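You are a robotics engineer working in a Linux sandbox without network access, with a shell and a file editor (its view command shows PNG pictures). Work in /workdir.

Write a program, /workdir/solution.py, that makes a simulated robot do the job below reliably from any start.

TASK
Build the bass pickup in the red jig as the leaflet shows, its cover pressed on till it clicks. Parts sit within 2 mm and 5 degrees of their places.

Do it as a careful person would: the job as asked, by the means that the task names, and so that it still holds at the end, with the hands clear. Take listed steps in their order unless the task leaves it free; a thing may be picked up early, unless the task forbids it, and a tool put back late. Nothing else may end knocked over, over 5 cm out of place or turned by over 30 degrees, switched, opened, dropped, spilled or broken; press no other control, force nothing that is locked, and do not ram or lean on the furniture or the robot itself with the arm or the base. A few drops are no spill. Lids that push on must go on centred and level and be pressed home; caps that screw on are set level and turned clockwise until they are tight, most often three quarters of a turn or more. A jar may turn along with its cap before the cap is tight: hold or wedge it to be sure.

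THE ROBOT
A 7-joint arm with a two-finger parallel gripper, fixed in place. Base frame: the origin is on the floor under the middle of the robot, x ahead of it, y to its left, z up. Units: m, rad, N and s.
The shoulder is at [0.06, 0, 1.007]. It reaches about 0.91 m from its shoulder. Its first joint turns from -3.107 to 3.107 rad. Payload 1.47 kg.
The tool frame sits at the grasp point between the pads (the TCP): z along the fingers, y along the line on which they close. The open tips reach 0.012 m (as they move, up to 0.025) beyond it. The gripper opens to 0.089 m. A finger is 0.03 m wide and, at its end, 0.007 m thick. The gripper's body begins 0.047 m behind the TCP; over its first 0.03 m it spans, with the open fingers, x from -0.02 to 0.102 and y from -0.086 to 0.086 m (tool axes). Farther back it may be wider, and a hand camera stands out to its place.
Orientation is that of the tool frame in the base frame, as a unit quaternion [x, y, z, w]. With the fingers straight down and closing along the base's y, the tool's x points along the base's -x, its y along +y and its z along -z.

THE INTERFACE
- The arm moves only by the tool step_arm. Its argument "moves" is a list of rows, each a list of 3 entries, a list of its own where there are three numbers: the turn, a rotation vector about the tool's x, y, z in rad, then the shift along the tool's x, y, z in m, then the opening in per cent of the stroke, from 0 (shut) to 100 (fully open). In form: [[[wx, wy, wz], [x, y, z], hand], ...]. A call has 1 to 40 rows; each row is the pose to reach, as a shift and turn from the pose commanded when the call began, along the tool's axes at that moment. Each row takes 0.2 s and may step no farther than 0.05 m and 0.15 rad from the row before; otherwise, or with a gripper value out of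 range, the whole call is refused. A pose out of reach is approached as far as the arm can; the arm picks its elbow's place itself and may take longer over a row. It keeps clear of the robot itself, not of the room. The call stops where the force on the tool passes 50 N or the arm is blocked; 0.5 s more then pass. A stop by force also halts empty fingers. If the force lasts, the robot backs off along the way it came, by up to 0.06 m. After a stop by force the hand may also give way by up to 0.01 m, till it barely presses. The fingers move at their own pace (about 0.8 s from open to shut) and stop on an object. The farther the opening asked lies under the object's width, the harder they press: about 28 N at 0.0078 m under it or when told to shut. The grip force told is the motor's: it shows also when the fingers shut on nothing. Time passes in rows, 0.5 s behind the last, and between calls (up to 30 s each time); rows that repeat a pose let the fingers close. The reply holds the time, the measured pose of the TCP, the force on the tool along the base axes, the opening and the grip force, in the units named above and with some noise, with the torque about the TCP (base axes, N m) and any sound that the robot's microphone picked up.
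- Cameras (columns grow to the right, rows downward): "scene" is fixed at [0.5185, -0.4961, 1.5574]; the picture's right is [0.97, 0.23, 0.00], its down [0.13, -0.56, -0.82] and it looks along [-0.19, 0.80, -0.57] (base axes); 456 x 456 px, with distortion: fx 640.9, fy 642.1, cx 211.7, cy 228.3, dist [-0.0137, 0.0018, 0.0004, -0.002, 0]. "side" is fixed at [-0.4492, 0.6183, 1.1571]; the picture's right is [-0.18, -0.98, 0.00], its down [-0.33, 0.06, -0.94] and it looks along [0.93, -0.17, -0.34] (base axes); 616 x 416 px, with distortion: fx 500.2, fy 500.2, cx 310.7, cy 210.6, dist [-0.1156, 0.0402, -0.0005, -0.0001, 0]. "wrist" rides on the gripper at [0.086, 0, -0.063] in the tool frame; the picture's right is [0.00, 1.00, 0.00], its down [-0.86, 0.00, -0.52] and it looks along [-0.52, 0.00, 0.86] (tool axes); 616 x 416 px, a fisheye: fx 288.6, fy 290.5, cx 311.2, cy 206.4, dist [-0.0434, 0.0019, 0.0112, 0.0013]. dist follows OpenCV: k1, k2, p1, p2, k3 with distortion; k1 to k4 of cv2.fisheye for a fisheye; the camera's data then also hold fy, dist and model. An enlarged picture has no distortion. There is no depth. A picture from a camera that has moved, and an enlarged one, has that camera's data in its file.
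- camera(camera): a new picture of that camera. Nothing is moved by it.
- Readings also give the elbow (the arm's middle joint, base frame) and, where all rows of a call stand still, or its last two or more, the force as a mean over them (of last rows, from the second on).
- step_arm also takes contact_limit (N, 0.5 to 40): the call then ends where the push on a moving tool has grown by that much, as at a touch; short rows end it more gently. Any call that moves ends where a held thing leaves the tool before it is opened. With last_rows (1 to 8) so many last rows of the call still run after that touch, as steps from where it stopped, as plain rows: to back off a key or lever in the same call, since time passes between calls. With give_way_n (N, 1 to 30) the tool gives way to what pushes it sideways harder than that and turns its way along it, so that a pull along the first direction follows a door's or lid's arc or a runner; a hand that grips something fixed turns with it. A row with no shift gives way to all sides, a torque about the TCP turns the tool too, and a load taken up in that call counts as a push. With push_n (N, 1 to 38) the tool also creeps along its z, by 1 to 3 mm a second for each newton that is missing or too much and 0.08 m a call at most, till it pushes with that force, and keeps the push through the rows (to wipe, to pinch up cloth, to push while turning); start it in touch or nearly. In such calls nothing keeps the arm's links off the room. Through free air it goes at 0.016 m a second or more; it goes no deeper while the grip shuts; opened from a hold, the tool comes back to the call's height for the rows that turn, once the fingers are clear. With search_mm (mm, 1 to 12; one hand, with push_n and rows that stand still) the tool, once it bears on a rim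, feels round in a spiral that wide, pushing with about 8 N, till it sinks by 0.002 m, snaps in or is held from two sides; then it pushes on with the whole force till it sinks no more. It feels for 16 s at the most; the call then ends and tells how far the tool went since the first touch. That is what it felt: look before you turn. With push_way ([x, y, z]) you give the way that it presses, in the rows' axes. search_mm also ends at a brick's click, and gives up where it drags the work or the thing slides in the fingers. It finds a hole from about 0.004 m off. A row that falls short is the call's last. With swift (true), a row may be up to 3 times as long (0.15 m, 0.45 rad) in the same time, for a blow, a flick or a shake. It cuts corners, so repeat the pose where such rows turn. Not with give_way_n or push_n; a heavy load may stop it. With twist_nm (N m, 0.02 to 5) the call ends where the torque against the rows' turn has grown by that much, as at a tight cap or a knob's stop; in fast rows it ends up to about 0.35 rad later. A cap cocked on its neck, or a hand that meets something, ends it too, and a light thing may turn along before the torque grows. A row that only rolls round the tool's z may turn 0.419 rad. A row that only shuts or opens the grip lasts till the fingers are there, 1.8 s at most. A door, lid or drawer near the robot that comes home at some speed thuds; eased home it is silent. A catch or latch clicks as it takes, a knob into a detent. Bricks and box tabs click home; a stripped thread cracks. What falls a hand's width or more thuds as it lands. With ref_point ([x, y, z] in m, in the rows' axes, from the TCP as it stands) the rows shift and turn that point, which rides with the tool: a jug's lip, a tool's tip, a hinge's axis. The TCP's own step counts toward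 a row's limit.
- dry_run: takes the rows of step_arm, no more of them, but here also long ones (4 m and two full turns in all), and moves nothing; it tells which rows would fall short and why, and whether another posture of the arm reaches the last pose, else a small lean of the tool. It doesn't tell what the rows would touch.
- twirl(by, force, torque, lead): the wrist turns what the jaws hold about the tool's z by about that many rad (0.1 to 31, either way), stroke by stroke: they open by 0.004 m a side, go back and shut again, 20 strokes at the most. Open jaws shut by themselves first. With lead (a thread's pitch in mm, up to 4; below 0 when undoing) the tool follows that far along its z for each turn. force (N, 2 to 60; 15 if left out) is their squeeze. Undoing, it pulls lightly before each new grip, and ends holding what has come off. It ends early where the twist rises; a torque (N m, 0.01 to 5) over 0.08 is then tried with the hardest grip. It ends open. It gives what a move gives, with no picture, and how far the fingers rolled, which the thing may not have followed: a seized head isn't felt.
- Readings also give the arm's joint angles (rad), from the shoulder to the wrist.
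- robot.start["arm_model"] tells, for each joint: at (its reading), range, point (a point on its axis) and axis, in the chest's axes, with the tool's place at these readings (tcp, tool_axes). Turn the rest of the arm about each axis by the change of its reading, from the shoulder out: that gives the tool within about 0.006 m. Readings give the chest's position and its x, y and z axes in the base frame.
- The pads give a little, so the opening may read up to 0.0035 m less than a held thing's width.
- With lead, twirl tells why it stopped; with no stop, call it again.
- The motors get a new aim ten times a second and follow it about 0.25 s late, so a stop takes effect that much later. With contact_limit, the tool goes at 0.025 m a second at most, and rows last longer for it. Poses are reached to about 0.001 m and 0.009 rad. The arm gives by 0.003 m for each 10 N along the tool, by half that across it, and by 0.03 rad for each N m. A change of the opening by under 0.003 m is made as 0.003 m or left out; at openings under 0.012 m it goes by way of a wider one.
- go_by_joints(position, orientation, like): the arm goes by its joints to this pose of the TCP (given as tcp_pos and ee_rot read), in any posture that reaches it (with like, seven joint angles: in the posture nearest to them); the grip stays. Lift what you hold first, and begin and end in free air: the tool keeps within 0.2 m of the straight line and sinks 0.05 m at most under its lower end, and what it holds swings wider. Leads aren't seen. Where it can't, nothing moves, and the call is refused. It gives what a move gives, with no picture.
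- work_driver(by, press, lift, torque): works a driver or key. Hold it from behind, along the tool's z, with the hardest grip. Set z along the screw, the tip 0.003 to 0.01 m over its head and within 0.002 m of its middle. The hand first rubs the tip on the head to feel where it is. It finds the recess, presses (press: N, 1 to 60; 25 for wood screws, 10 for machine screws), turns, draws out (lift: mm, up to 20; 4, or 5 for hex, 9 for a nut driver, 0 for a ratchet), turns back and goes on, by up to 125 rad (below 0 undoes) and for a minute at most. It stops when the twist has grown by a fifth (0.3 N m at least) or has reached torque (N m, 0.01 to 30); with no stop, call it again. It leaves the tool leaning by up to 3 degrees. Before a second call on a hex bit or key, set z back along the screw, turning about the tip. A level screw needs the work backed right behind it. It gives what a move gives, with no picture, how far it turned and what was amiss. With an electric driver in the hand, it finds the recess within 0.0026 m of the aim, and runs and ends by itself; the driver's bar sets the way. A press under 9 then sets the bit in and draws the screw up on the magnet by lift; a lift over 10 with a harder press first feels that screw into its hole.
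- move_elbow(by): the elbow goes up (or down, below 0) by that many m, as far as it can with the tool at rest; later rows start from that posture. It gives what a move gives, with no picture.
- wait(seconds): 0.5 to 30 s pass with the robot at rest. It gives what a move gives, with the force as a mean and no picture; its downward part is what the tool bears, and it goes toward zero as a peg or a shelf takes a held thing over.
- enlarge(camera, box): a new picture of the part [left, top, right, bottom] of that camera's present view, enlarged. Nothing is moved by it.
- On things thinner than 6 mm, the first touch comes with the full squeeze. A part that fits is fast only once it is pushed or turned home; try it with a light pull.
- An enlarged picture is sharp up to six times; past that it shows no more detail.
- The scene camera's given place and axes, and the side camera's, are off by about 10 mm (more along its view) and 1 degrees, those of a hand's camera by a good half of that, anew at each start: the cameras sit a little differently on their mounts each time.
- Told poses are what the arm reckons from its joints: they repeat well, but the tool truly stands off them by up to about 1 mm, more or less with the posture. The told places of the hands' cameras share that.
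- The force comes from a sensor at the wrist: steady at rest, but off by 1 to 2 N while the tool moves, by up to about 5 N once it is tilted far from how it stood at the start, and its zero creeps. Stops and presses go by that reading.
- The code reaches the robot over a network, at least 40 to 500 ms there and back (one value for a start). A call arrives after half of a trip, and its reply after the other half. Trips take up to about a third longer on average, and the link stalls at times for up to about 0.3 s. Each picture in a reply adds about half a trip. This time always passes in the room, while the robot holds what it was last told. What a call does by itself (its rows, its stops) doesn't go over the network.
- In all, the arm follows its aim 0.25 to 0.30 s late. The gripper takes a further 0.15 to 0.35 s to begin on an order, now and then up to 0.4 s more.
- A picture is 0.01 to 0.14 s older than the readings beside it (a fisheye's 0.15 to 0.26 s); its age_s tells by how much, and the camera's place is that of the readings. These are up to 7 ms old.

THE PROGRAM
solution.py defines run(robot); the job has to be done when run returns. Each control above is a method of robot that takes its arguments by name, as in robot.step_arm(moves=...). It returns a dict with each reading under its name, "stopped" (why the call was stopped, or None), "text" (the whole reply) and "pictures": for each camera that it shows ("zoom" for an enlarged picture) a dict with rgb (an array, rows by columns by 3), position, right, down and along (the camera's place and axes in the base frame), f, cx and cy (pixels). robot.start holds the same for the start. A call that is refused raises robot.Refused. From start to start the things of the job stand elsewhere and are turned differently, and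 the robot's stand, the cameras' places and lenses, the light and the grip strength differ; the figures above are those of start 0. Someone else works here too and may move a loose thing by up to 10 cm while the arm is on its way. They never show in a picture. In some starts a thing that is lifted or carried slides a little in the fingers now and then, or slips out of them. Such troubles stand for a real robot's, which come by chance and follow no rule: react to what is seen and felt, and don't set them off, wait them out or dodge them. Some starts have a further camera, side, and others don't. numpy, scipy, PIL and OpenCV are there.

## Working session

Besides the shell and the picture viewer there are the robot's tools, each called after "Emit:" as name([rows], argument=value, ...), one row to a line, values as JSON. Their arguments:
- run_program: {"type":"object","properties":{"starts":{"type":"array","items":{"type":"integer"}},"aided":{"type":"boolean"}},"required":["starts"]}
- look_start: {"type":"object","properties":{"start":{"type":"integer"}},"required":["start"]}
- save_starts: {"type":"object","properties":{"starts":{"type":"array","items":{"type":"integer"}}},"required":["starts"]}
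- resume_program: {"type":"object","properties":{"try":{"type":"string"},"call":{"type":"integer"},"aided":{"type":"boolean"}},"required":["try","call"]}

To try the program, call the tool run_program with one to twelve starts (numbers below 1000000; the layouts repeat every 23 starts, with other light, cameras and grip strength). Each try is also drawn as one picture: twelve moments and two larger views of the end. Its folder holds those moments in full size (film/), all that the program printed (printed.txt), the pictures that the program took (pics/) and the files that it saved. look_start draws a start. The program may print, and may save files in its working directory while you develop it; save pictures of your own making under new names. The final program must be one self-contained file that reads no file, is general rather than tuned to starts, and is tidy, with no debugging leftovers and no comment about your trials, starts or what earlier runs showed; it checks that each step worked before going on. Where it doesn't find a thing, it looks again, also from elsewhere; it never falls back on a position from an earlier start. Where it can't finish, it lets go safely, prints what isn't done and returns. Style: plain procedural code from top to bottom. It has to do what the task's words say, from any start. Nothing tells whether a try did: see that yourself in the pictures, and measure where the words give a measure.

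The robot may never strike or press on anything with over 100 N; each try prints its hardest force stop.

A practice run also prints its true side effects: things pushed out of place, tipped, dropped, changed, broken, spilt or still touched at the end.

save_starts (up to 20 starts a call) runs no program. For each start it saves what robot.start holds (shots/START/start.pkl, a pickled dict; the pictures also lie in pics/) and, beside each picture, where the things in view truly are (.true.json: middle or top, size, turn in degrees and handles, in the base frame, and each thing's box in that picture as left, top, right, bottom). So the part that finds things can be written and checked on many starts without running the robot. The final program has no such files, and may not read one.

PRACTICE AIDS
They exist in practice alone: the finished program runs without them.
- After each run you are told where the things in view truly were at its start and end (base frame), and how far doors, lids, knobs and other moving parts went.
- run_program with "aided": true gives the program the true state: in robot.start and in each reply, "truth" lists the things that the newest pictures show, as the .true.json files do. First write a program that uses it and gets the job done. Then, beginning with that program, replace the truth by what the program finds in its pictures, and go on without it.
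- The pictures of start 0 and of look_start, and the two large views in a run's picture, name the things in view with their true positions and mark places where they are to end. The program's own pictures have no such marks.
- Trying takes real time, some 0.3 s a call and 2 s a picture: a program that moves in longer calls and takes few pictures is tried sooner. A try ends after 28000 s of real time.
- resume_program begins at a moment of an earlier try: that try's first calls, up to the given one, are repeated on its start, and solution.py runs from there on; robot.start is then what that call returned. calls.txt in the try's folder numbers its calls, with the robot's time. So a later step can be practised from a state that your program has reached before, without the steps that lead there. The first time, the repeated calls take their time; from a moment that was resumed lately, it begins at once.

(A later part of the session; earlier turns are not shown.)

View /tmp/s.png

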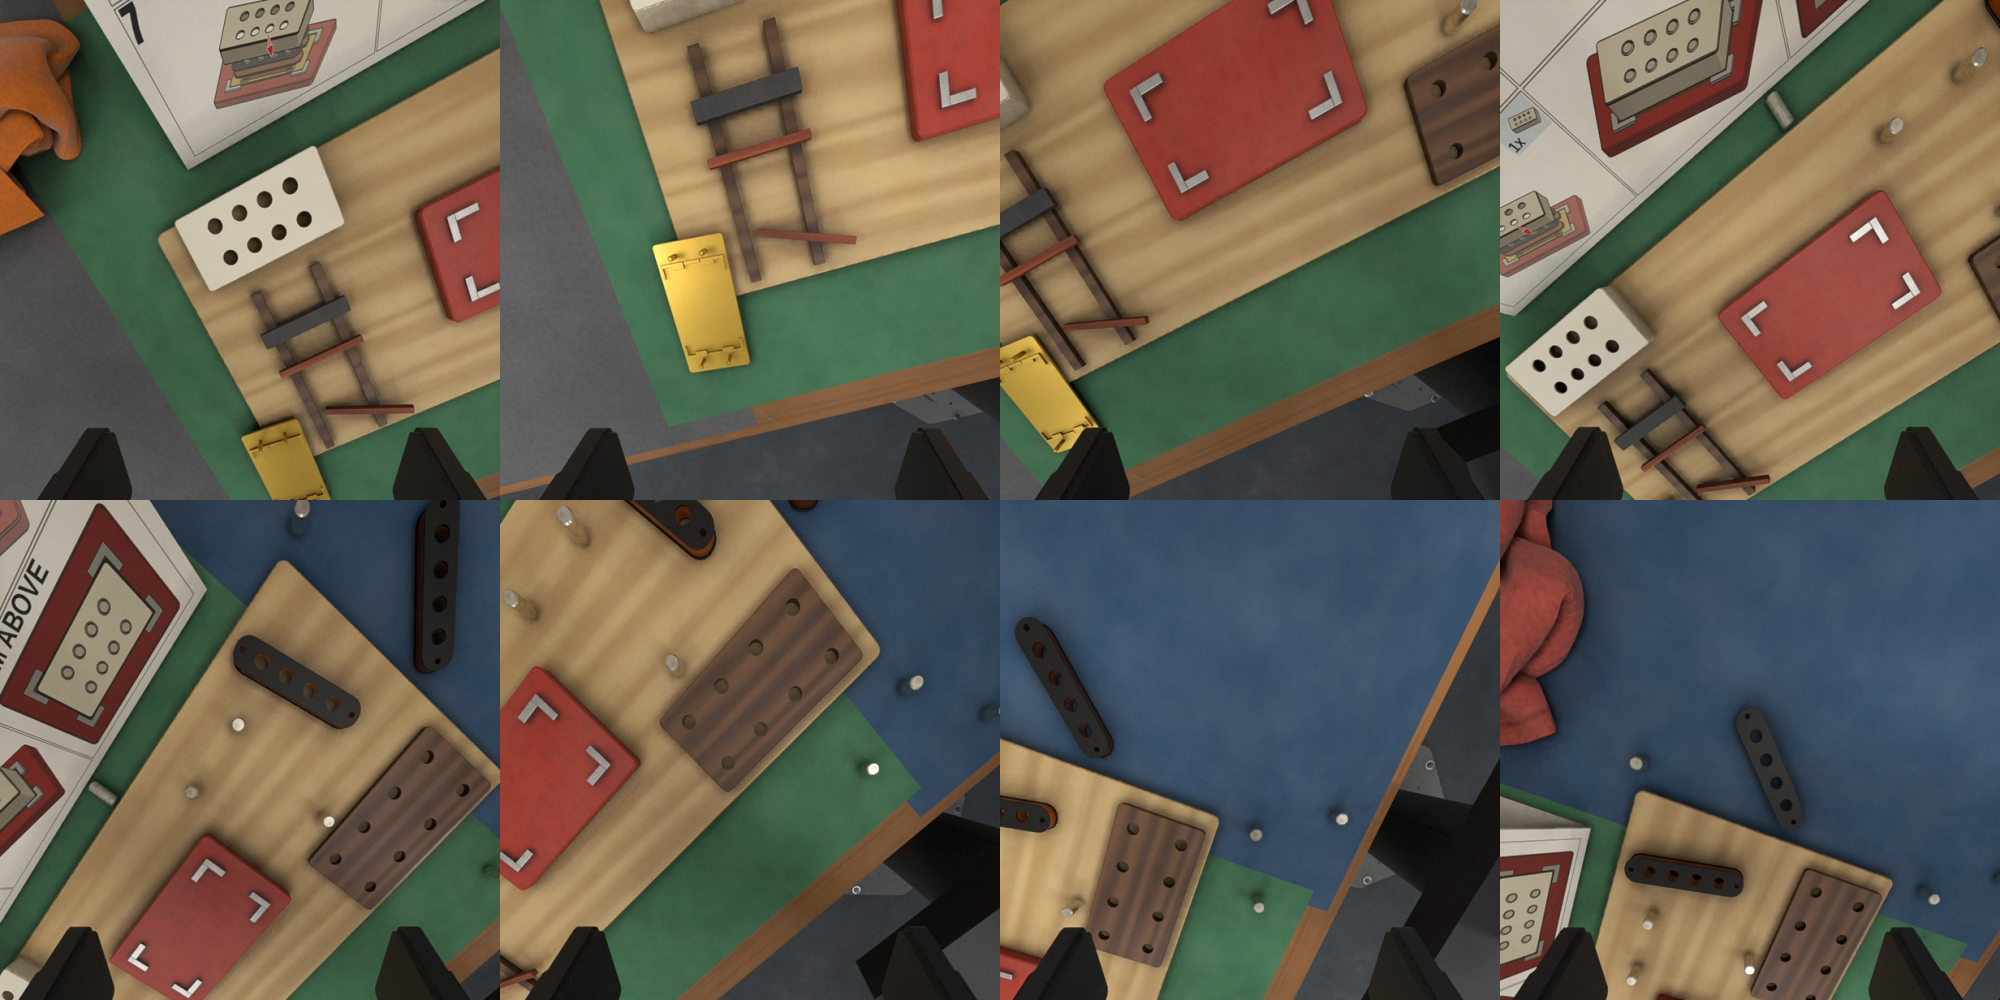

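Emit:
run_program(starts=[47,49,51,52,54,55,56,57,58,59])

```text
start 47: the program ran to its end; ended at 62 s after 37 calls; force stops 0; side effects: none; picture: runs/011_start47/film.png
truly, at the start (base frame, m): brass baseplate middle [0.122, 0.614, 0.763], turned 103.0 degrees; bar magnet middle [0.185, 0.694, 0.758], turned -45.0 degrees; wooden spacer middle [0.091, 0.724, 0.743], turned -136.0 degrees; wound coil middle [0.517, 0.376, 0.752], turned 126.0 degrees; wooden spacer middle [0.207, 0.716, 0.758], turned -45.0 degrees; wound coil middle [0.525, 0.454, 0.754], turned 139.0 degrees; steel pole piece middle [0.404, 0.5, 0.759], turned 44.0 degrees; steel pole piece middle [0.438, 0.475, 0.759], turned -98.0 degrees; steel pole piece middle [0.499, 0.309, 0.751], turned 174.0 degrees; steel pole piece middle [0.486, 0.337, 0.751], turned 86.0 degrees; steel pole piece middle [0.424, 0.584, 0.759], turned -22.0 degrees; steel pole piece middle [0.308, 0.433, 0.759], turned 89.0 degrees; steel pole piece middle [0.47, 0.448, 0.759], turned -104.0 degrees; steel pole piece middle [0.333, 0.273, 0.751], turned -159.0 degrees; white pickup cover middle [0.242, 0.751, 0.759], turned -45.0 degrees
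truly, at the end (base frame, m): brass baseplate middle [0.122, 0.614, 0.763], turned 103.0 degrees; bar magnet middle [0.185, 0.694, 0.758], turned -45.0 degrees; wooden spacer middle [0.091, 0.724, 0.743], turned -136.0 degrees; wound coil middle [0.517, 0.376, 0.752], turned 126.0 degrees; wooden spacer middle [0.207, 0.716, 0.758], turned -45.0 degrees; wound coil middle [0.525, 0.454, 0.754], turned 139.0 degrees; steel pole piece middle [0.404, 0.5, 0.759], turned 44.0 degrees; steel pole piece middle [0.438, 0.475, 0.759], turned -98.0 degrees; steel pole piece middle [0.499, 0.309, 0.751], turned 174.0 degrees; steel pole piece middle [0.486, 0.337, 0.751], turned 86.0 degrees; steel pole piece middle [0.424, 0.584, 0.759], turned -22.0 degrees; steel pole piece middle [0.308, 0.433, 0.759], turned 89.0 degrees; steel pole piece middle [0.47, 0.448, 0.759], turned -104.0 degrees; steel pole piece middle [0.333, 0.273, 0.751], turned -159.0 degrees; white pickup cover middle [0.242, 0.751, 0.759], turned -45.0 degrees; red pickup jig middle [0.308, 0.562, 0.755], turned -45.0 degrees
[  61.3|36|v13] 0.28 0.04 -70 True [ 1.504  0.586 -0.852  1.597  0.22   1.07   1.19 ] 61.3

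start 49: the program ran to its end; ended at 50 s after 39 calls; force stops 0; side effects: none; picture: runs/011_start49/film.png
truly, at the start (base frame, m): brass baseplate middle [0.435, 0.41, 0.763], turned -90.0 degrees; bar magnet middle [0.513, 0.483, 0.751], turned 16.0 degrees; wooden spacer middle [0.491, 0.41, 0.758], turned -90.0 degrees; wound coil middle [0.535, 0.03, 0.754], turned -115.0 degrees; wooden spacer middle [0.612, 0.282, 0.751], turned 114.0 degrees; wound coil middle [0.356, -0.063, 0.746], turned -10.0 degrees; steel pole piece middle [0.622, 0.169, 0.759], turned -153.0 degrees; steel pole piece middle [0.463, 0.108, 0.759], turned 75.0 degrees; steel pole piece middle [0.549, -0.089, 0.751], turned 177.0 degrees; steel pole piece middle [0.618, -0.005, 0.759], turned 42.0 degrees; steel pole piece middle [0.42, 0.152, 0.759], turned -159.0 degrees; steel pole piece middle [0.557, 0.118, 0.759], turned -70.0 degrees; steel pole piece middle [0.43, -0.065, 0.751], turned -155.0 degrees; steel pole piece middle [0.316, 0.028, 0.751], turned -176.0 degrees; white pickup cover middle [0.602, 0.41, 0.759], turned -90.0 degrees; red pickup jig middle [0.515, 0.23, 0.755], turned -90.0 degrees
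truly, at the end (base frame, m): brass baseplate middle [0.435, 0.41, 0.763], turned -90.0 degrees; bar magnet middle [0.513, 0.483, 0.751], turned 16.0 degrees; wooden spacer middle [0.491, 0.41, 0.758], turned -90.0 degrees; wound coil middle [0.535, 0.03, 0.754], turned -115.0 degrees; wooden spacer middle [0.612, 0.282, 0.751], turned 114.0 degrees; wound coil middle [0.356, -0.063, 0.746], turned -10.0 degrees; steel pole piece middle [0.622, 0.169, 0.759], turned -153.0 degrees; steel pole piece middle [0.463, 0.108, 0.759], turned 75.0 degrees; steel pole piece middle [0.549, -0.089, 0.751], turned 177.0 degrees; steel pole piece middle [0.618, -0.005, 0.759], turned 42.0 degrees; steel pole piece middle [0.42, 0.152, 0.759], turned -159.0 degrees; steel pole piece middle [0.557, 0.118, 0.759], turned -70.0 degrees; steel pole piece middle [0.43, -0.065, 0.751], turned -155.0 degrees; steel pole piece middle [0.316, 0.028, 0.751], turned -176.0 degrees; white pickup cover middle [0.602, 0.41, 0.759], turned -90.0 degrees; red pickup jig middle [0.515, 0.23, 0.755], turned -90.0 degrees
[  49.8|38|v14] 0.28 0.04 -70 True [ 0.651  0.08  -0.59   2.098 -0.243  0.949  1.524] 49.8

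start 51: the program ran to its end; ended at 56 s after 39 calls; force stops 0; side effects: none; picture: runs/011_start51/film.png
truly, at the start (base frame, m): brass baseplate middle [0.08, 0.562, 0.763], turned -85.0 degrees; bar magnet middle [0.15, 0.659, 0.758], turned -45.0 degrees; wooden spacer middle [0.128, 0.637, 0.758], turned -45.0 degrees; wound coil middle [0.307, 0.218, 0.746], turned -43.0 degrees; wooden spacer middle [0.33, 0.613, 0.751], turned 165.0 degrees; wound coil middle [0.453, 0.46, 0.754], turned -45.0 degrees; steel pole piece middle [0.261, 0.383, 0.759], turned -156.0 degrees; steel pole piece middle [0.286, 0.421, 0.759], turned -155.0 degrees; steel pole piece middle [0.501, 0.472, 0.751], turned 31.0 degrees; steel pole piece middle [0.42, 0.371, 0.759], turned -131.0 degrees; steel pole piece middle [0.467, 0.507, 0.751], turned -119.0 degrees; steel pole piece middle [0.402, 0.505, 0.759], turned 58.0 degrees; steel pole piece middle [0.335, 0.261, 0.751], turned 24.0 degrees; steel pole piece middle [0.45, 0.267, 0.751], turned -2.0 degrees; white pickup cover middle [0.206, 0.716, 0.759], turned -45.0 degrees; red pickup jig middle [0.272, 0.527, 0.755], turned -45.0 degrees
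truly, at the end (base frame, m): brass baseplate middle [0.08, 0.562, 0.763], turned -85.0 degrees; bar magnet middle [0.15, 0.659, 0.758], turned -45.0 degrees; wooden spacer middle [0.128, 0.637, 0.758], turned -45.0 degrees; wound coil middle [0.307, 0.218, 0.746], turned -43.0 degrees; wooden spacer middle [0.33, 0.613, 0.751], turned 165.0 degrees; wound coil middle [0.453, 0.46, 0.754], turned -45.0 degrees; steel pole piece middle [0.261, 0.383, 0.759], turned -156.0 degrees; steel pole piece middle [0.286, 0.421, 0.759], turned -155.0 degrees; steel pole piece middle [0.501, 0.472, 0.751], turned 31.0 degrees; steel pole piece middle [0.42, 0.371, 0.759], turned -131.0 degrees; steel pole piece middle [0.467, 0.507, 0.751], turned -119.0 degrees; steel pole piece middle [0.402, 0.505, 0.759], turned 58.0 degrees; steel pole piece middle [0.335, 0.261, 0.751], turned 24.0 degrees; steel pole piece middle [0.45, 0.267, 0.751], turned -2.0 degrees; white pickup cover middle [0.206, 0.716, 0.759], turned -45.0 degrees; red pickup jig middle [0.272, 0.527, 0.755], turned -45.0 degrees
[  56.0|38|v14] 0.28 0.04 -70 True [ 1.614  0.41  -0.883  1.794  0.087  1.021  1.276] 56.0

start 52: the program ran to its end; ended at 54 s after 39 calls; force stops 0; side effects: none; picture: runs/011_start52/film.png
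truly, at the start (base frame, m): brass baseplate middle [0.385, 0.378, 0.757], turned 90.0 degrees; bar magnet middle [0.621, 0.246, 0.751], turned -57.0 degrees; wooden spacer middle [0.491, 0.36, 0.758], turned -90.0 degrees; wound coil middle [0.489, -0.182, 0.746], turned 117.0 degrees; wooden spacer middle [0.553, 0.384, 0.758], turned 96.0 degrees; wound coil middle [0.587, -0.099, 0.751], turned -39.0 degrees; steel pole piece middle [0.645, 0.033, 0.745], turned 90.0 degrees; steel pole piece middle [0.606, 0.035, 0.759], turned -165.0 degrees; steel pole piece middle [0.539, -0.086, 0.745], turned -176.0 degrees; steel pole piece middle [0.341, -0.022, 0.751], turned -41.0 degrees; steel pole piece middle [0.642, 0.133, 0.745], turned 86.0 degrees; steel pole piece middle [0.608, 0.084, 0.759], turned 164.0 degrees; steel pole piece middle [0.37, -0.057, 0.751], turned 21.0 degrees; steel pole piece middle [0.62, -0.006, 0.759], turned 27.0 degrees; white pickup cover middle [0.602, 0.36, 0.759], turned -90.0 degrees; red pickup jig middle [0.515, 0.18, 0.755], turned -90.0 degrees
truly, at the end (base frame, m): brass baseplate middle [0.385, 0.378, 0.757], turned 90.0 degrees; bar magnet middle [0.621, 0.246, 0.751], turned -57.0 degrees; wooden spacer middle [0.491, 0.36, 0.758], turned -90.0 degrees; wound coil middle [0.489, -0.182, 0.746], turned 117.0 degrees; wooden spacer middle [0.553, 0.384, 0.758], turned 96.0 degrees; wound coil middle [0.587, -0.099, 0.751], turned -39.0 degrees; steel pole piece middle [0.645, 0.033, 0.745], turned 90.0 degrees; steel pole piece middle [0.606, 0.035, 0.759], turned -165.0 degrees; steel pole piece middle [0.539, -0.086, 0.745], turned -176.0 degrees; steel pole piece middle [0.341, -0.022, 0.751], turned -41.0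 degrees; steel pole piece middle [0.642, 0.133, 0.745], turned 86.0 degrees; steel pole piece middle [0.608, 0.084, 0.759], turned 164.0 degrees; steel pole piece middle [0.37, -0.057, 0.751], turned 21.0 degrees; steel pole piece middle [0.62, -0.006, 0.759], turned 27.0 degrees; white pickup cover middle [0.602, 0.36, 0.759], turned -90.0 degrees; red pickup jig middle [0.515, 0.18, 0.755], turned -90.0 degrees
[  53.2|38|v14] 0.28 0.04 -70 True [ 0.469  0.086 -0.504  2.073 -0.246  0.965  1.529] 53.2

start 54: the program ran to its end; ended at 55 s after 35 calls; force stops 0; side effects: none; picture: runs/011_start54/film.png
truly, at the start (base frame, m): brass baseplate middle [0.097, 0.705, 0.756], turned -123.0 degrees; bar magnet middle [0.221, 0.73, 0.758], turned -45.0 degrees; wooden spacer middle [0.199, 0.708, 0.758], turned -45.0 degrees; wound coil middle [0.482, 0.489, 0.754], turned -45.0 degrees; wooden spacer middle [0.243, 0.752, 0.758], turned -45.0 degrees; wound coil middle [0.421, 0.279, 0.746], turned -125.0 degrees; steel pole piece middle [0.433, 0.491, 0.759], turned 92.0 degrees; steel pole piece middle [0.339, 0.491, 0.759], turned -46.0 degrees; steel pole piece middle [0.501, 0.407, 0.759], turned -179.0 degrees; steel pole piece middle [0.544, 0.325, 0.751], turned -83.0 degrees; steel pole piece middle [0.449, 0.562, 0.759], turned -137.0 degrees; steel pole piece middle [0.492, 0.591, 0.759], turned 46.0 degrees; steel pole piece middle [0.481, 0.273, 0.751], turned -59.0 degrees; steel pole piece middle [0.472, 0.352, 0.751], turned 177.0 degrees; white pickup cover middle [0.277, 0.786, 0.759], turned -45.0 degrees
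truly, at the end (base frame, m): brass baseplate middle [0.097, 0.705, 0.756], turned -123.0 degrees; bar magnet middle [0.221, 0.73, 0.758], turned -45.0 degrees; wooden spacer middle [0.199, 0.708, 0.758], turned -45.0 degrees; wound coil middle [0.482, 0.489, 0.754], turned -45.0 degrees; wooden spacer middle [0.243, 0.752, 0.758], turned -45.0 degrees; wound coil middle [0.421, 0.279, 0.746], turned -125.0 degrees; steel pole piece middle [0.433, 0.491, 0.759], turned 92.0 degrees; steel pole piece middle [0.339, 0.491, 0.759], turned -46.0 degrees; steel pole piece middle [0.501, 0.407, 0.759], turned -179.0 degrees; steel pole piece middle [0.544, 0.325, 0.751], turned -83.0 degrees; steel pole piece middle [0.449, 0.562, 0.759], turned -137.0 degrees; steel pole piece middle [0.492, 0.591, 0.759], turned 46.0 degrees; steel pole piece middle [0.481, 0.273, 0.751], turned -59.0 degrees; steel pole piece middle [0.472, 0.352, 0.751], turned 177.0 degrees; white pickup cover middle [0.277, 0.786, 0.759], turned -45.0 degrees; red pickup jig middle [0.343, 0.598, 0.755], turned -45.0 degrees
[  54.8|34|v12] 0.28 0.04 -70 True [ 1.363  0.794 -0.826  1.271  0.342  1.203  1.145] 54.8

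start 55: the program ran to its end; ended at 64 s after 39 calls; force stops 0; side effects: none; picture: runs/011_start55/film.png
truly, at the start (base frame, m): brass baseplate middle [0.032, 0.603, 0.76], turned -113.0 degrees; bar magnet middle [0.094, 0.668, 0.755], turned -35.0 degrees; wooden spacer middle [0.304, 0.645, 0.751], turned 99.0 degrees; wound coil middle [0.412, 0.419, 0.754], turned -45.0 degrees; wooden spacer middle [0.391, 0.547, 0.751], turned -27.0 degrees; wound coil middle [0.453, 0.46, 0.754], turned -45.0 degrees; steel pole piece middle [0.341, 0.451, 0.759], turned -38.0 degrees; steel pole piece middle [0.263, 0.395, 0.759], turned 18.0 degrees; steel pole piece middle [0.42, 0.262, 0.751], turned -140.0 degrees; steel pole piece middle [0.423, 0.328, 0.759], turned -111.0 degrees; steel pole piece middle [0.287, 0.413, 0.759], turned -87.0 degrees; steel pole piece middle [0.347, 0.411, 0.759], turned -179.0 degrees; steel pole piece middle [0.519, 0.427, 0.759], turned 70.0 degrees; steel pole piece middle [0.546, 0.341, 0.751], turned 48.0 degrees; white pickup cover middle [0.144, 0.747, 0.759], turned 18.0 degrees; red pickup jig middle [0.272, 0.527, 0.755], turned -45.0 degrees
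truly, at the end (base frame, m): brass baseplate middle [0.032, 0.603, 0.76], turned -113.0 degrees; bar magnet middle [0.094, 0.668, 0.755], turned -35.0 degrees; wooden spacer middle [0.304, 0.645, 0.751], turned 99.0 degrees; wound coil middle [0.412, 0.419, 0.754], turned -45.0 degrees; wooden spacer middle [0.391, 0.547, 0.751], turned -27.0 degrees; wound coil middle [0.453, 0.46, 0.754], turned -45.0 degrees; steel pole piece middle [0.341, 0.451, 0.759], turned -38.0 degrees; steel pole piece middle [0.263, 0.395, 0.759], turned 18.0 degrees; steel pole piece middle [0.42, 0.262, 0.751], turned -140.0 degrees; steel pole piece middle [0.423, 0.328, 0.759], turned -111.0 degrees; steel pole piece middle [0.287, 0.413, 0.759], turned -87.0 degrees; steel pole piece middle [0.347, 0.411, 0.759], turned -179.0 degrees; steel pole piece middle [0.519, 0.427, 0.759], turned 70.0 degrees; steel pole piece middle [0.546, 0.341, 0.751], turned 48.0 degrees; white pickup cover middle [0.144, 0.747, 0.759], turned 18.0 degrees; red pickup jig middle [0.272, 0.527, 0.755], turned -45.0 degrees
[  63.2|38|v14] 0.28 0.04 -70 True [ 1.593  0.408 -0.871  1.796  0.086  1.012  1.271] 63.2

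start 56: the program ran to its end; ended at 54 s after 39 calls; force stops 0; side effects: none; picture: runs/011_start56/film.png
truly, at the start (base frame, m): brass baseplate middle [0.017, 0.608, 0.76], turned -150.0 degrees; bar magnet middle [0.115, 0.694, 0.758], turned -45.0 degrees; wooden spacer middle [0.208, 0.447, 0.751], turned 154.0 degrees; wound coil middle [0.376, 0.454, 0.754], turned -45.0 degrees; wooden spacer middle [0.066, 0.748, 0.751], turned -155.0 degrees; wound coil middle [0.417, 0.495, 0.754], turned -45.0 degrees; steel pole piece middle [0.314, 0.665, 0.748], turned -121.0 degrees; steel pole piece middle [0.408, 0.545, 0.759], turned 58.0 degrees; steel pole piece middle [0.397, 0.328, 0.751], turned 147.0 degrees; steel pole piece middle [0.493, 0.355, 0.751], turned 138.0 degrees; steel pole piece middle [0.272, 0.458, 0.759], turned 64.0 degrees; steel pole piece middle [0.385, 0.573, 0.759], turned 163.0 degrees; steel pole piece middle [0.443, 0.412, 0.759], turned 163.0 degrees; steel pole piece middle [0.311, 0.269, 0.751], turned -33.0 degrees; white pickup cover middle [0.171, 0.751, 0.759], turned -45.0 degrees; short valve middle [0.69, 0.253, 0.786], turned -45.0 degrees
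truly, at the end (base frame, m): brass baseplate middle [0.017, 0.608, 0.76], turned -150.0 degrees; bar magnet middle [0.115, 0.694, 0.758], turned -45.0 degrees; wooden spacer middle [0.208, 0.447, 0.751], turned 154.0 degrees; wound coil middle [0.376, 0.454, 0.754], turned -45.0 degrees; wooden spacer middle [0.066, 0.748, 0.751], turned -155.0 degrees; wound coil middle [0.417, 0.495, 0.754], turned -45.0 degrees; steel pole piece middle [0.314, 0.665, 0.748], turned -121.0 degrees; steel pole piece middle [0.408, 0.545, 0.759], turned 58.0 degrees; steel pole piece middle [0.397, 0.328, 0.751], turned 147.0 degrees; steel pole piece middle [0.493, 0.355, 0.751], turned 138.0 degrees; steel pole piece middle [0.272, 0.458, 0.759], turned 64.0 degrees; steel pole piece middle [0.385, 0.573, 0.759], turned 163.0 degrees; steel pole piece middle [0.443, 0.412, 0.759], turned 163.0 degrees; steel pole piece middle [0.311, 0.269, 0.751], turned -33.0 degrees; white pickup cover middle [0.171, 0.751, 0.759], turned -45.0 degrees; red pickup jig middle [0.237, 0.562, 0.755], turned -45.0 degrees
[  54.1|38|v14] 0.28 0.04 -70 True [ 1.862  0.473 -1.087  1.84   0.213  1.011  1.185] 54.1

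start 57: the program ran to its end; ended at 61 s after 37 calls; force stops 0; side effects: none; picture: runs/011_start57/film.png
truly, at the start (base frame, m): brass baseplate middle [0.088, 0.681, 0.759], turned 137.0 degrees; bar magnet middle [0.185, 0.694, 0.758], turned -45.0 degrees; wooden spacer middle [0.126, 0.773, 0.743], turned -158.0 degrees; wound coil middle [0.443, 0.254, 0.746], turned 71.0 degrees; wooden spacer middle [0.207, 0.716, 0.758], turned -45.0 degrees; wound coil middle [0.519, 0.393, 0.753], turned -67.0 degrees; steel pole piece middle [0.443, 0.556, 0.759], turned -135.0 degrees; steel pole piece middle [0.272, 0.424, 0.751], turned -60.0 degrees; steel pole piece middle [0.292, 0.297, 0.751], turned 62.0 degrees; steel pole piece middle [0.447, 0.345, 0.759], turned 87.0 degrees; steel pole piece middle [0.425, 0.627, 0.745], turned -45.0 degrees; steel pole piece middle [0.424, 0.585, 0.759], turned -2.0 degrees; steel pole piece middle [0.585, 0.442, 0.751], turned -21.0 degrees; steel pole piece middle [0.523, 0.528, 0.745], turned -46.0 degrees; white pickup cover middle [0.242, 0.751, 0.759], turned -45.0 degrees; red pickup jig middle [0.308, 0.562, 0.755], turned -45.0 degrees
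truly, at the end (base frame, m): brass baseplate middle [0.088, 0.681, 0.759], turned 137.0 degrees; bar magnet middle [0.185, 0.694, 0.758], turned -45.0 degrees; wooden spacer middle [0.126, 0.773, 0.743], turned -158.0 degrees; wound coil middle [0.443, 0.254, 0.746], turned 71.0 degrees; wooden spacer middle [0.207, 0.716, 0.758], turned -45.0 degrees; wound coil middle [0.519, 0.393, 0.753], turned -67.0 degrees; steel pole piece middle [0.443, 0.556, 0.759], turned -135.0 degrees; steel pole piece middle [0.272, 0.424, 0.751], turned -60.0 degrees; steel pole piece middle [0.292, 0.297, 0.751], turned 62.0 degrees; steel pole piece middle [0.447, 0.345, 0.759], turned 87.0 degrees; steel pole piece middle [0.425, 0.627, 0.745], turned -45.0 degrees; steel pole piece middle [0.424, 0.585, 0.759], turned -2.0 degrees; steel pole piece middle [0.585, 0.442, 0.751], turned -21.0 degrees; steel pole piece middle [0.523, 0.528, 0.745], turned -46.0 degrees; white pickup cover middle [0.242, 0.751, 0.759], turned -45.0 degrees; red pickup jig middle [0.308, 0.562, 0.755], turned -45.0 degrees
[  60.0|36|v13] 0.28 0.04 -70 True [ 1.529  0.613 -0.895  1.576  0.265  1.094  1.164] 60.0

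start 58: the program ran to its end; ended at 67 s after 39 calls; force stops 0; side effects: none; picture: runs/011_start58/film.png
truly, at the start (base frame, m): brass baseplate middle [0.478, 0.513, 0.76], turned -116.0 degrees; bar magnet middle [0.572, 0.46, 0.758], turned -90.0 degrees; wooden spacer middle [0.541, 0.46, 0.758], turned -90.0 degrees; wound coil middle [0.412, 0.037, 0.751], turned -9.0 degrees; wooden spacer middle [0.603, 0.46, 0.758], turned -90.0 degrees; wound coil middle [0.636, 0.084, 0.754], turned 161.0 degrees; steel pole piece middle [0.587, 0.166, 0.759], turned -85.0 degrees; steel pole piece middle [0.693, 0.274, 0.745], turned -91.0 degrees; steel pole piece middle [0.554, 0.03, 0.759], turned -105.0 degrees; steel pole piece middle [0.547, 0.063, 0.759], turned -177.0 degrees; steel pole piece middle [0.465, 0.198, 0.759], turned 59.0 degrees; steel pole piece middle [0.668, 0.161, 0.759], turned 70.0 degrees; steel pole piece middle [0.454, -0.008, 0.751], turned 102.0 degrees; steel pole piece middle [0.379, 0.102, 0.751], turned -68.0 degrees; white pickup cover middle [0.652, 0.46, 0.759], turned -90.0 degrees; short valve middle [0.667, -0.259, 0.786], turned -90.0 degrees
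truly, at the end (base frame, m): brass baseplate middle [0.478, 0.513, 0.76], turned -116.0 degrees; bar magnet middle [0.572, 0.46, 0.758], turned -90.0 degrees; wooden spacer middle [0.541, 0.46, 0.758], turned -90.0 degrees; wound coil middle [0.412, 0.037, 0.751], turned -9.0 degrees; wooden spacer middle [0.603, 0.46, 0.758], turned -90.0 degrees; wound coil middle [0.636, 0.084, 0.754], turned 161.0 degrees; steel pole piece middle [0.587, 0.166, 0.759], turned -85.0 degrees; steel pole piece middle [0.693, 0.274, 0.745], turned -91.0 degrees; steel pole piece middle [0.554, 0.03, 0.759], turned -105.0 degrees; steel pole piece middle [0.547, 0.063, 0.759], turned -177.0 degrees; steel pole piece middle [0.465, 0.198, 0.759], turned 59.0 degrees; steel pole piece middle [0.668, 0.161, 0.759], turned 70.0 degrees; steel pole piece middle [0.454, -0.008, 0.751], turned 102.0 degrees; steel pole piece middle [0.379, 0.102, 0.751], turned -68.0 degrees; white pickup cover middle [0.652, 0.46, 0.759], turned -90.0 degrees; red pickup jig middle [0.565, 0.28, 0.755], turned -90.0 degrees
[  65.9|38|v14] 0.28 0.04 -70 True [ 1.059  0.344 -0.988  1.894  0.054  0.991  1.302] 65.9

start 59: the program ran to its end; ended at 57 s after 39 calls; force stops 0; side effects: none; picture: runs/011_start59/film.png
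truly, at the start (base frame, m): brass baseplate middle [0.103, 0.538, 0.763], turned -34.0 degrees; bar magnet middle [0.115, 0.656, 0.751], turned -138.0 degrees; wooden spacer middle [0.176, 0.589, 0.758], turned -44.0 degrees; wound coil middle [0.358, 0.16, 0.746], turned -33.0 degrees; wooden spacer middle [0.207, 0.646, 0.758], turned -45.0 degrees; wound coil middle [0.489, 0.378, 0.754], turned -5.0 degrees; steel pole piece middle [0.489, 0.491, 0.745], turned -46.0 degrees; steel pole piece middle [0.307, 0.322, 0.751], turned 98.0 degrees; steel pole piece middle [0.529, 0.272, 0.751], turned -26.0 degrees; steel pole piece middle [0.447, 0.147, 0.751], turned -27.0 degrees; steel pole piece middle [0.412, 0.457, 0.759], turned 1.0 degrees; steel pole piece middle [0.293, 0.379, 0.759], turned -114.0 degrees; steel pole piece middle [0.485, 0.264, 0.751], turned -6.0 degrees; steel pole piece middle [0.306, 0.231, 0.751], turned 94.0 degrees; white pickup cover middle [0.242, 0.68, 0.759], turned -45.0 degrees; short valve middle [0.761, 0.182, 0.786], turned -45.0 degrees
truly, at the end (base frame, m): brass baseplate middle [0.103, 0.538, 0.763], turned -34.0 degrees; bar magnet middle [0.115, 0.656, 0.751], turned -138.0 degrees; wooden spacer middle [0.176, 0.589, 0.758], turned -44.0 degrees; wound coil middle [0.358, 0.16, 0.746], turned -33.0 degrees; wooden spacer middle [0.207, 0.646, 0.758], turned -45.0 degrees; wound coil middle [0.489, 0.378, 0.754], turned -5.0 degrees; steel pole piece middle [0.489, 0.491, 0.745], turned -46.0 degrees; steel pole piece middle [0.307, 0.322, 0.751], turned 98.0 degrees; steel pole piece middle [0.529, 0.272, 0.751], turned -26.0 degrees; steel pole piece middle [0.447, 0.147, 0.751], turned -27.0 degrees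; steel pole piece middle [0.412, 0.457, 0.759], turned 1.0 degrees; steel pole piece middle [0.293, 0.379, 0.759], turned -114.0 degrees; steel pole piece middle [0.485, 0.264, 0.751], turned -6.0 degrees; steel pole piece middle [0.306, 0.231, 0.751], turned 94.0 degrees; white pickup cover middle [0.242, 0.68, 0.759], turned -45.0 degrees; red t-shirt middle [0.75, 0.438, 0.768], its own corners (two of the hem, then the upper outer ends) [[0.693, 0.406, 0.742], [0.775, 0.365, 0.742], [0.815, 0.367, 0.741], [0.661, 0.465, 0.741]], the middle of its top edge [0.835, 0.493, 0.742], 20% lying open
[  56.6|38|v14] 0.28 0.04 -70 True [ 1.361  0.386 -0.728  1.751  0.017  1.033  1.3  ] 56.6
```

```bash
cd /workdir; for r in runs/011*; do echo $r $(head -1 $r/dev.txt | cut -c1-200); done
```

```text
runs/011_start47 [ 37.5|21|v6] jig [0.3074 0.5623 0.7597] -45.108207830497626 mount [ 3.3842 0.3971 -4.0621] [ 0.0025 -0.0082 0.0065]
runs/011_start49 [ 32.1|23|v7] jig [0.5144 0.2304 0.7609] -89.9565871126624 mount [ 1.848 1.5694 -7.149 ] [-0.0013 -0.0082 -0.0028]
runs/011_start51 [ 35.9|23|v7] jig [0.2713 0.5277 0.761 ] -44.85010614664674 mount [3.4304 4.2466 1.653 ] [-0.0047 -0.0045 0.0015]
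runs/011_start52 [ 34.1|23|v7] jig [0.5158 0.1803 0.7617] -90.0283398334546 mount [ 3.2577 -2.4583 -3.0576] [ 0.0119 -0.0003 0.0027]
runs/011_start54 [ 32.8|19|v5] jig [0.3427 0.5979 0.7602] -45.018599119115336 mount [ 4.6325 4.1999 -4.7335] [-0.0034 -0.0005 0.0086]
runs/011_start55 [ 40.6|23|v7] jig [0.2722 0.5269 0.7606] -44.962517594624536 mount [-1.7933 5.2355 1.4791] [ 0.0018 -0.0029 -0.0029]
runs/011_start56 [ 34.6|23|v7] jig [0.2367 0.562 0.7604] -44.931883296854686 mount [ 0.2579 -2.4026 -1.7034] [-0.0113 -0.0039 0.0067]
runs/011_start57 [ 37.4|21|v6] jig [0.3076 0.5623 0.7605] -45.08715097642849 mount [ 4.3074 1.8319 -1.6948] [ 0.0084 -0.006 -0.008 ]
runs/011_start58 [ 43.8|23|v7] jig [0.5648 0.2808 0.76 ] -89.90017211508297 mount [2.7523 3.6079 5.4271] [-0.0037 -0.0011 -0.0076]
runs/011_start59 [ 36.5|23|v7] jig [0.3076 0.4917 0.7603] -45.01884192223227 mount [-11.5184 2.8216 5.3061] [-0.0109 -0.014 -0.0071]
```

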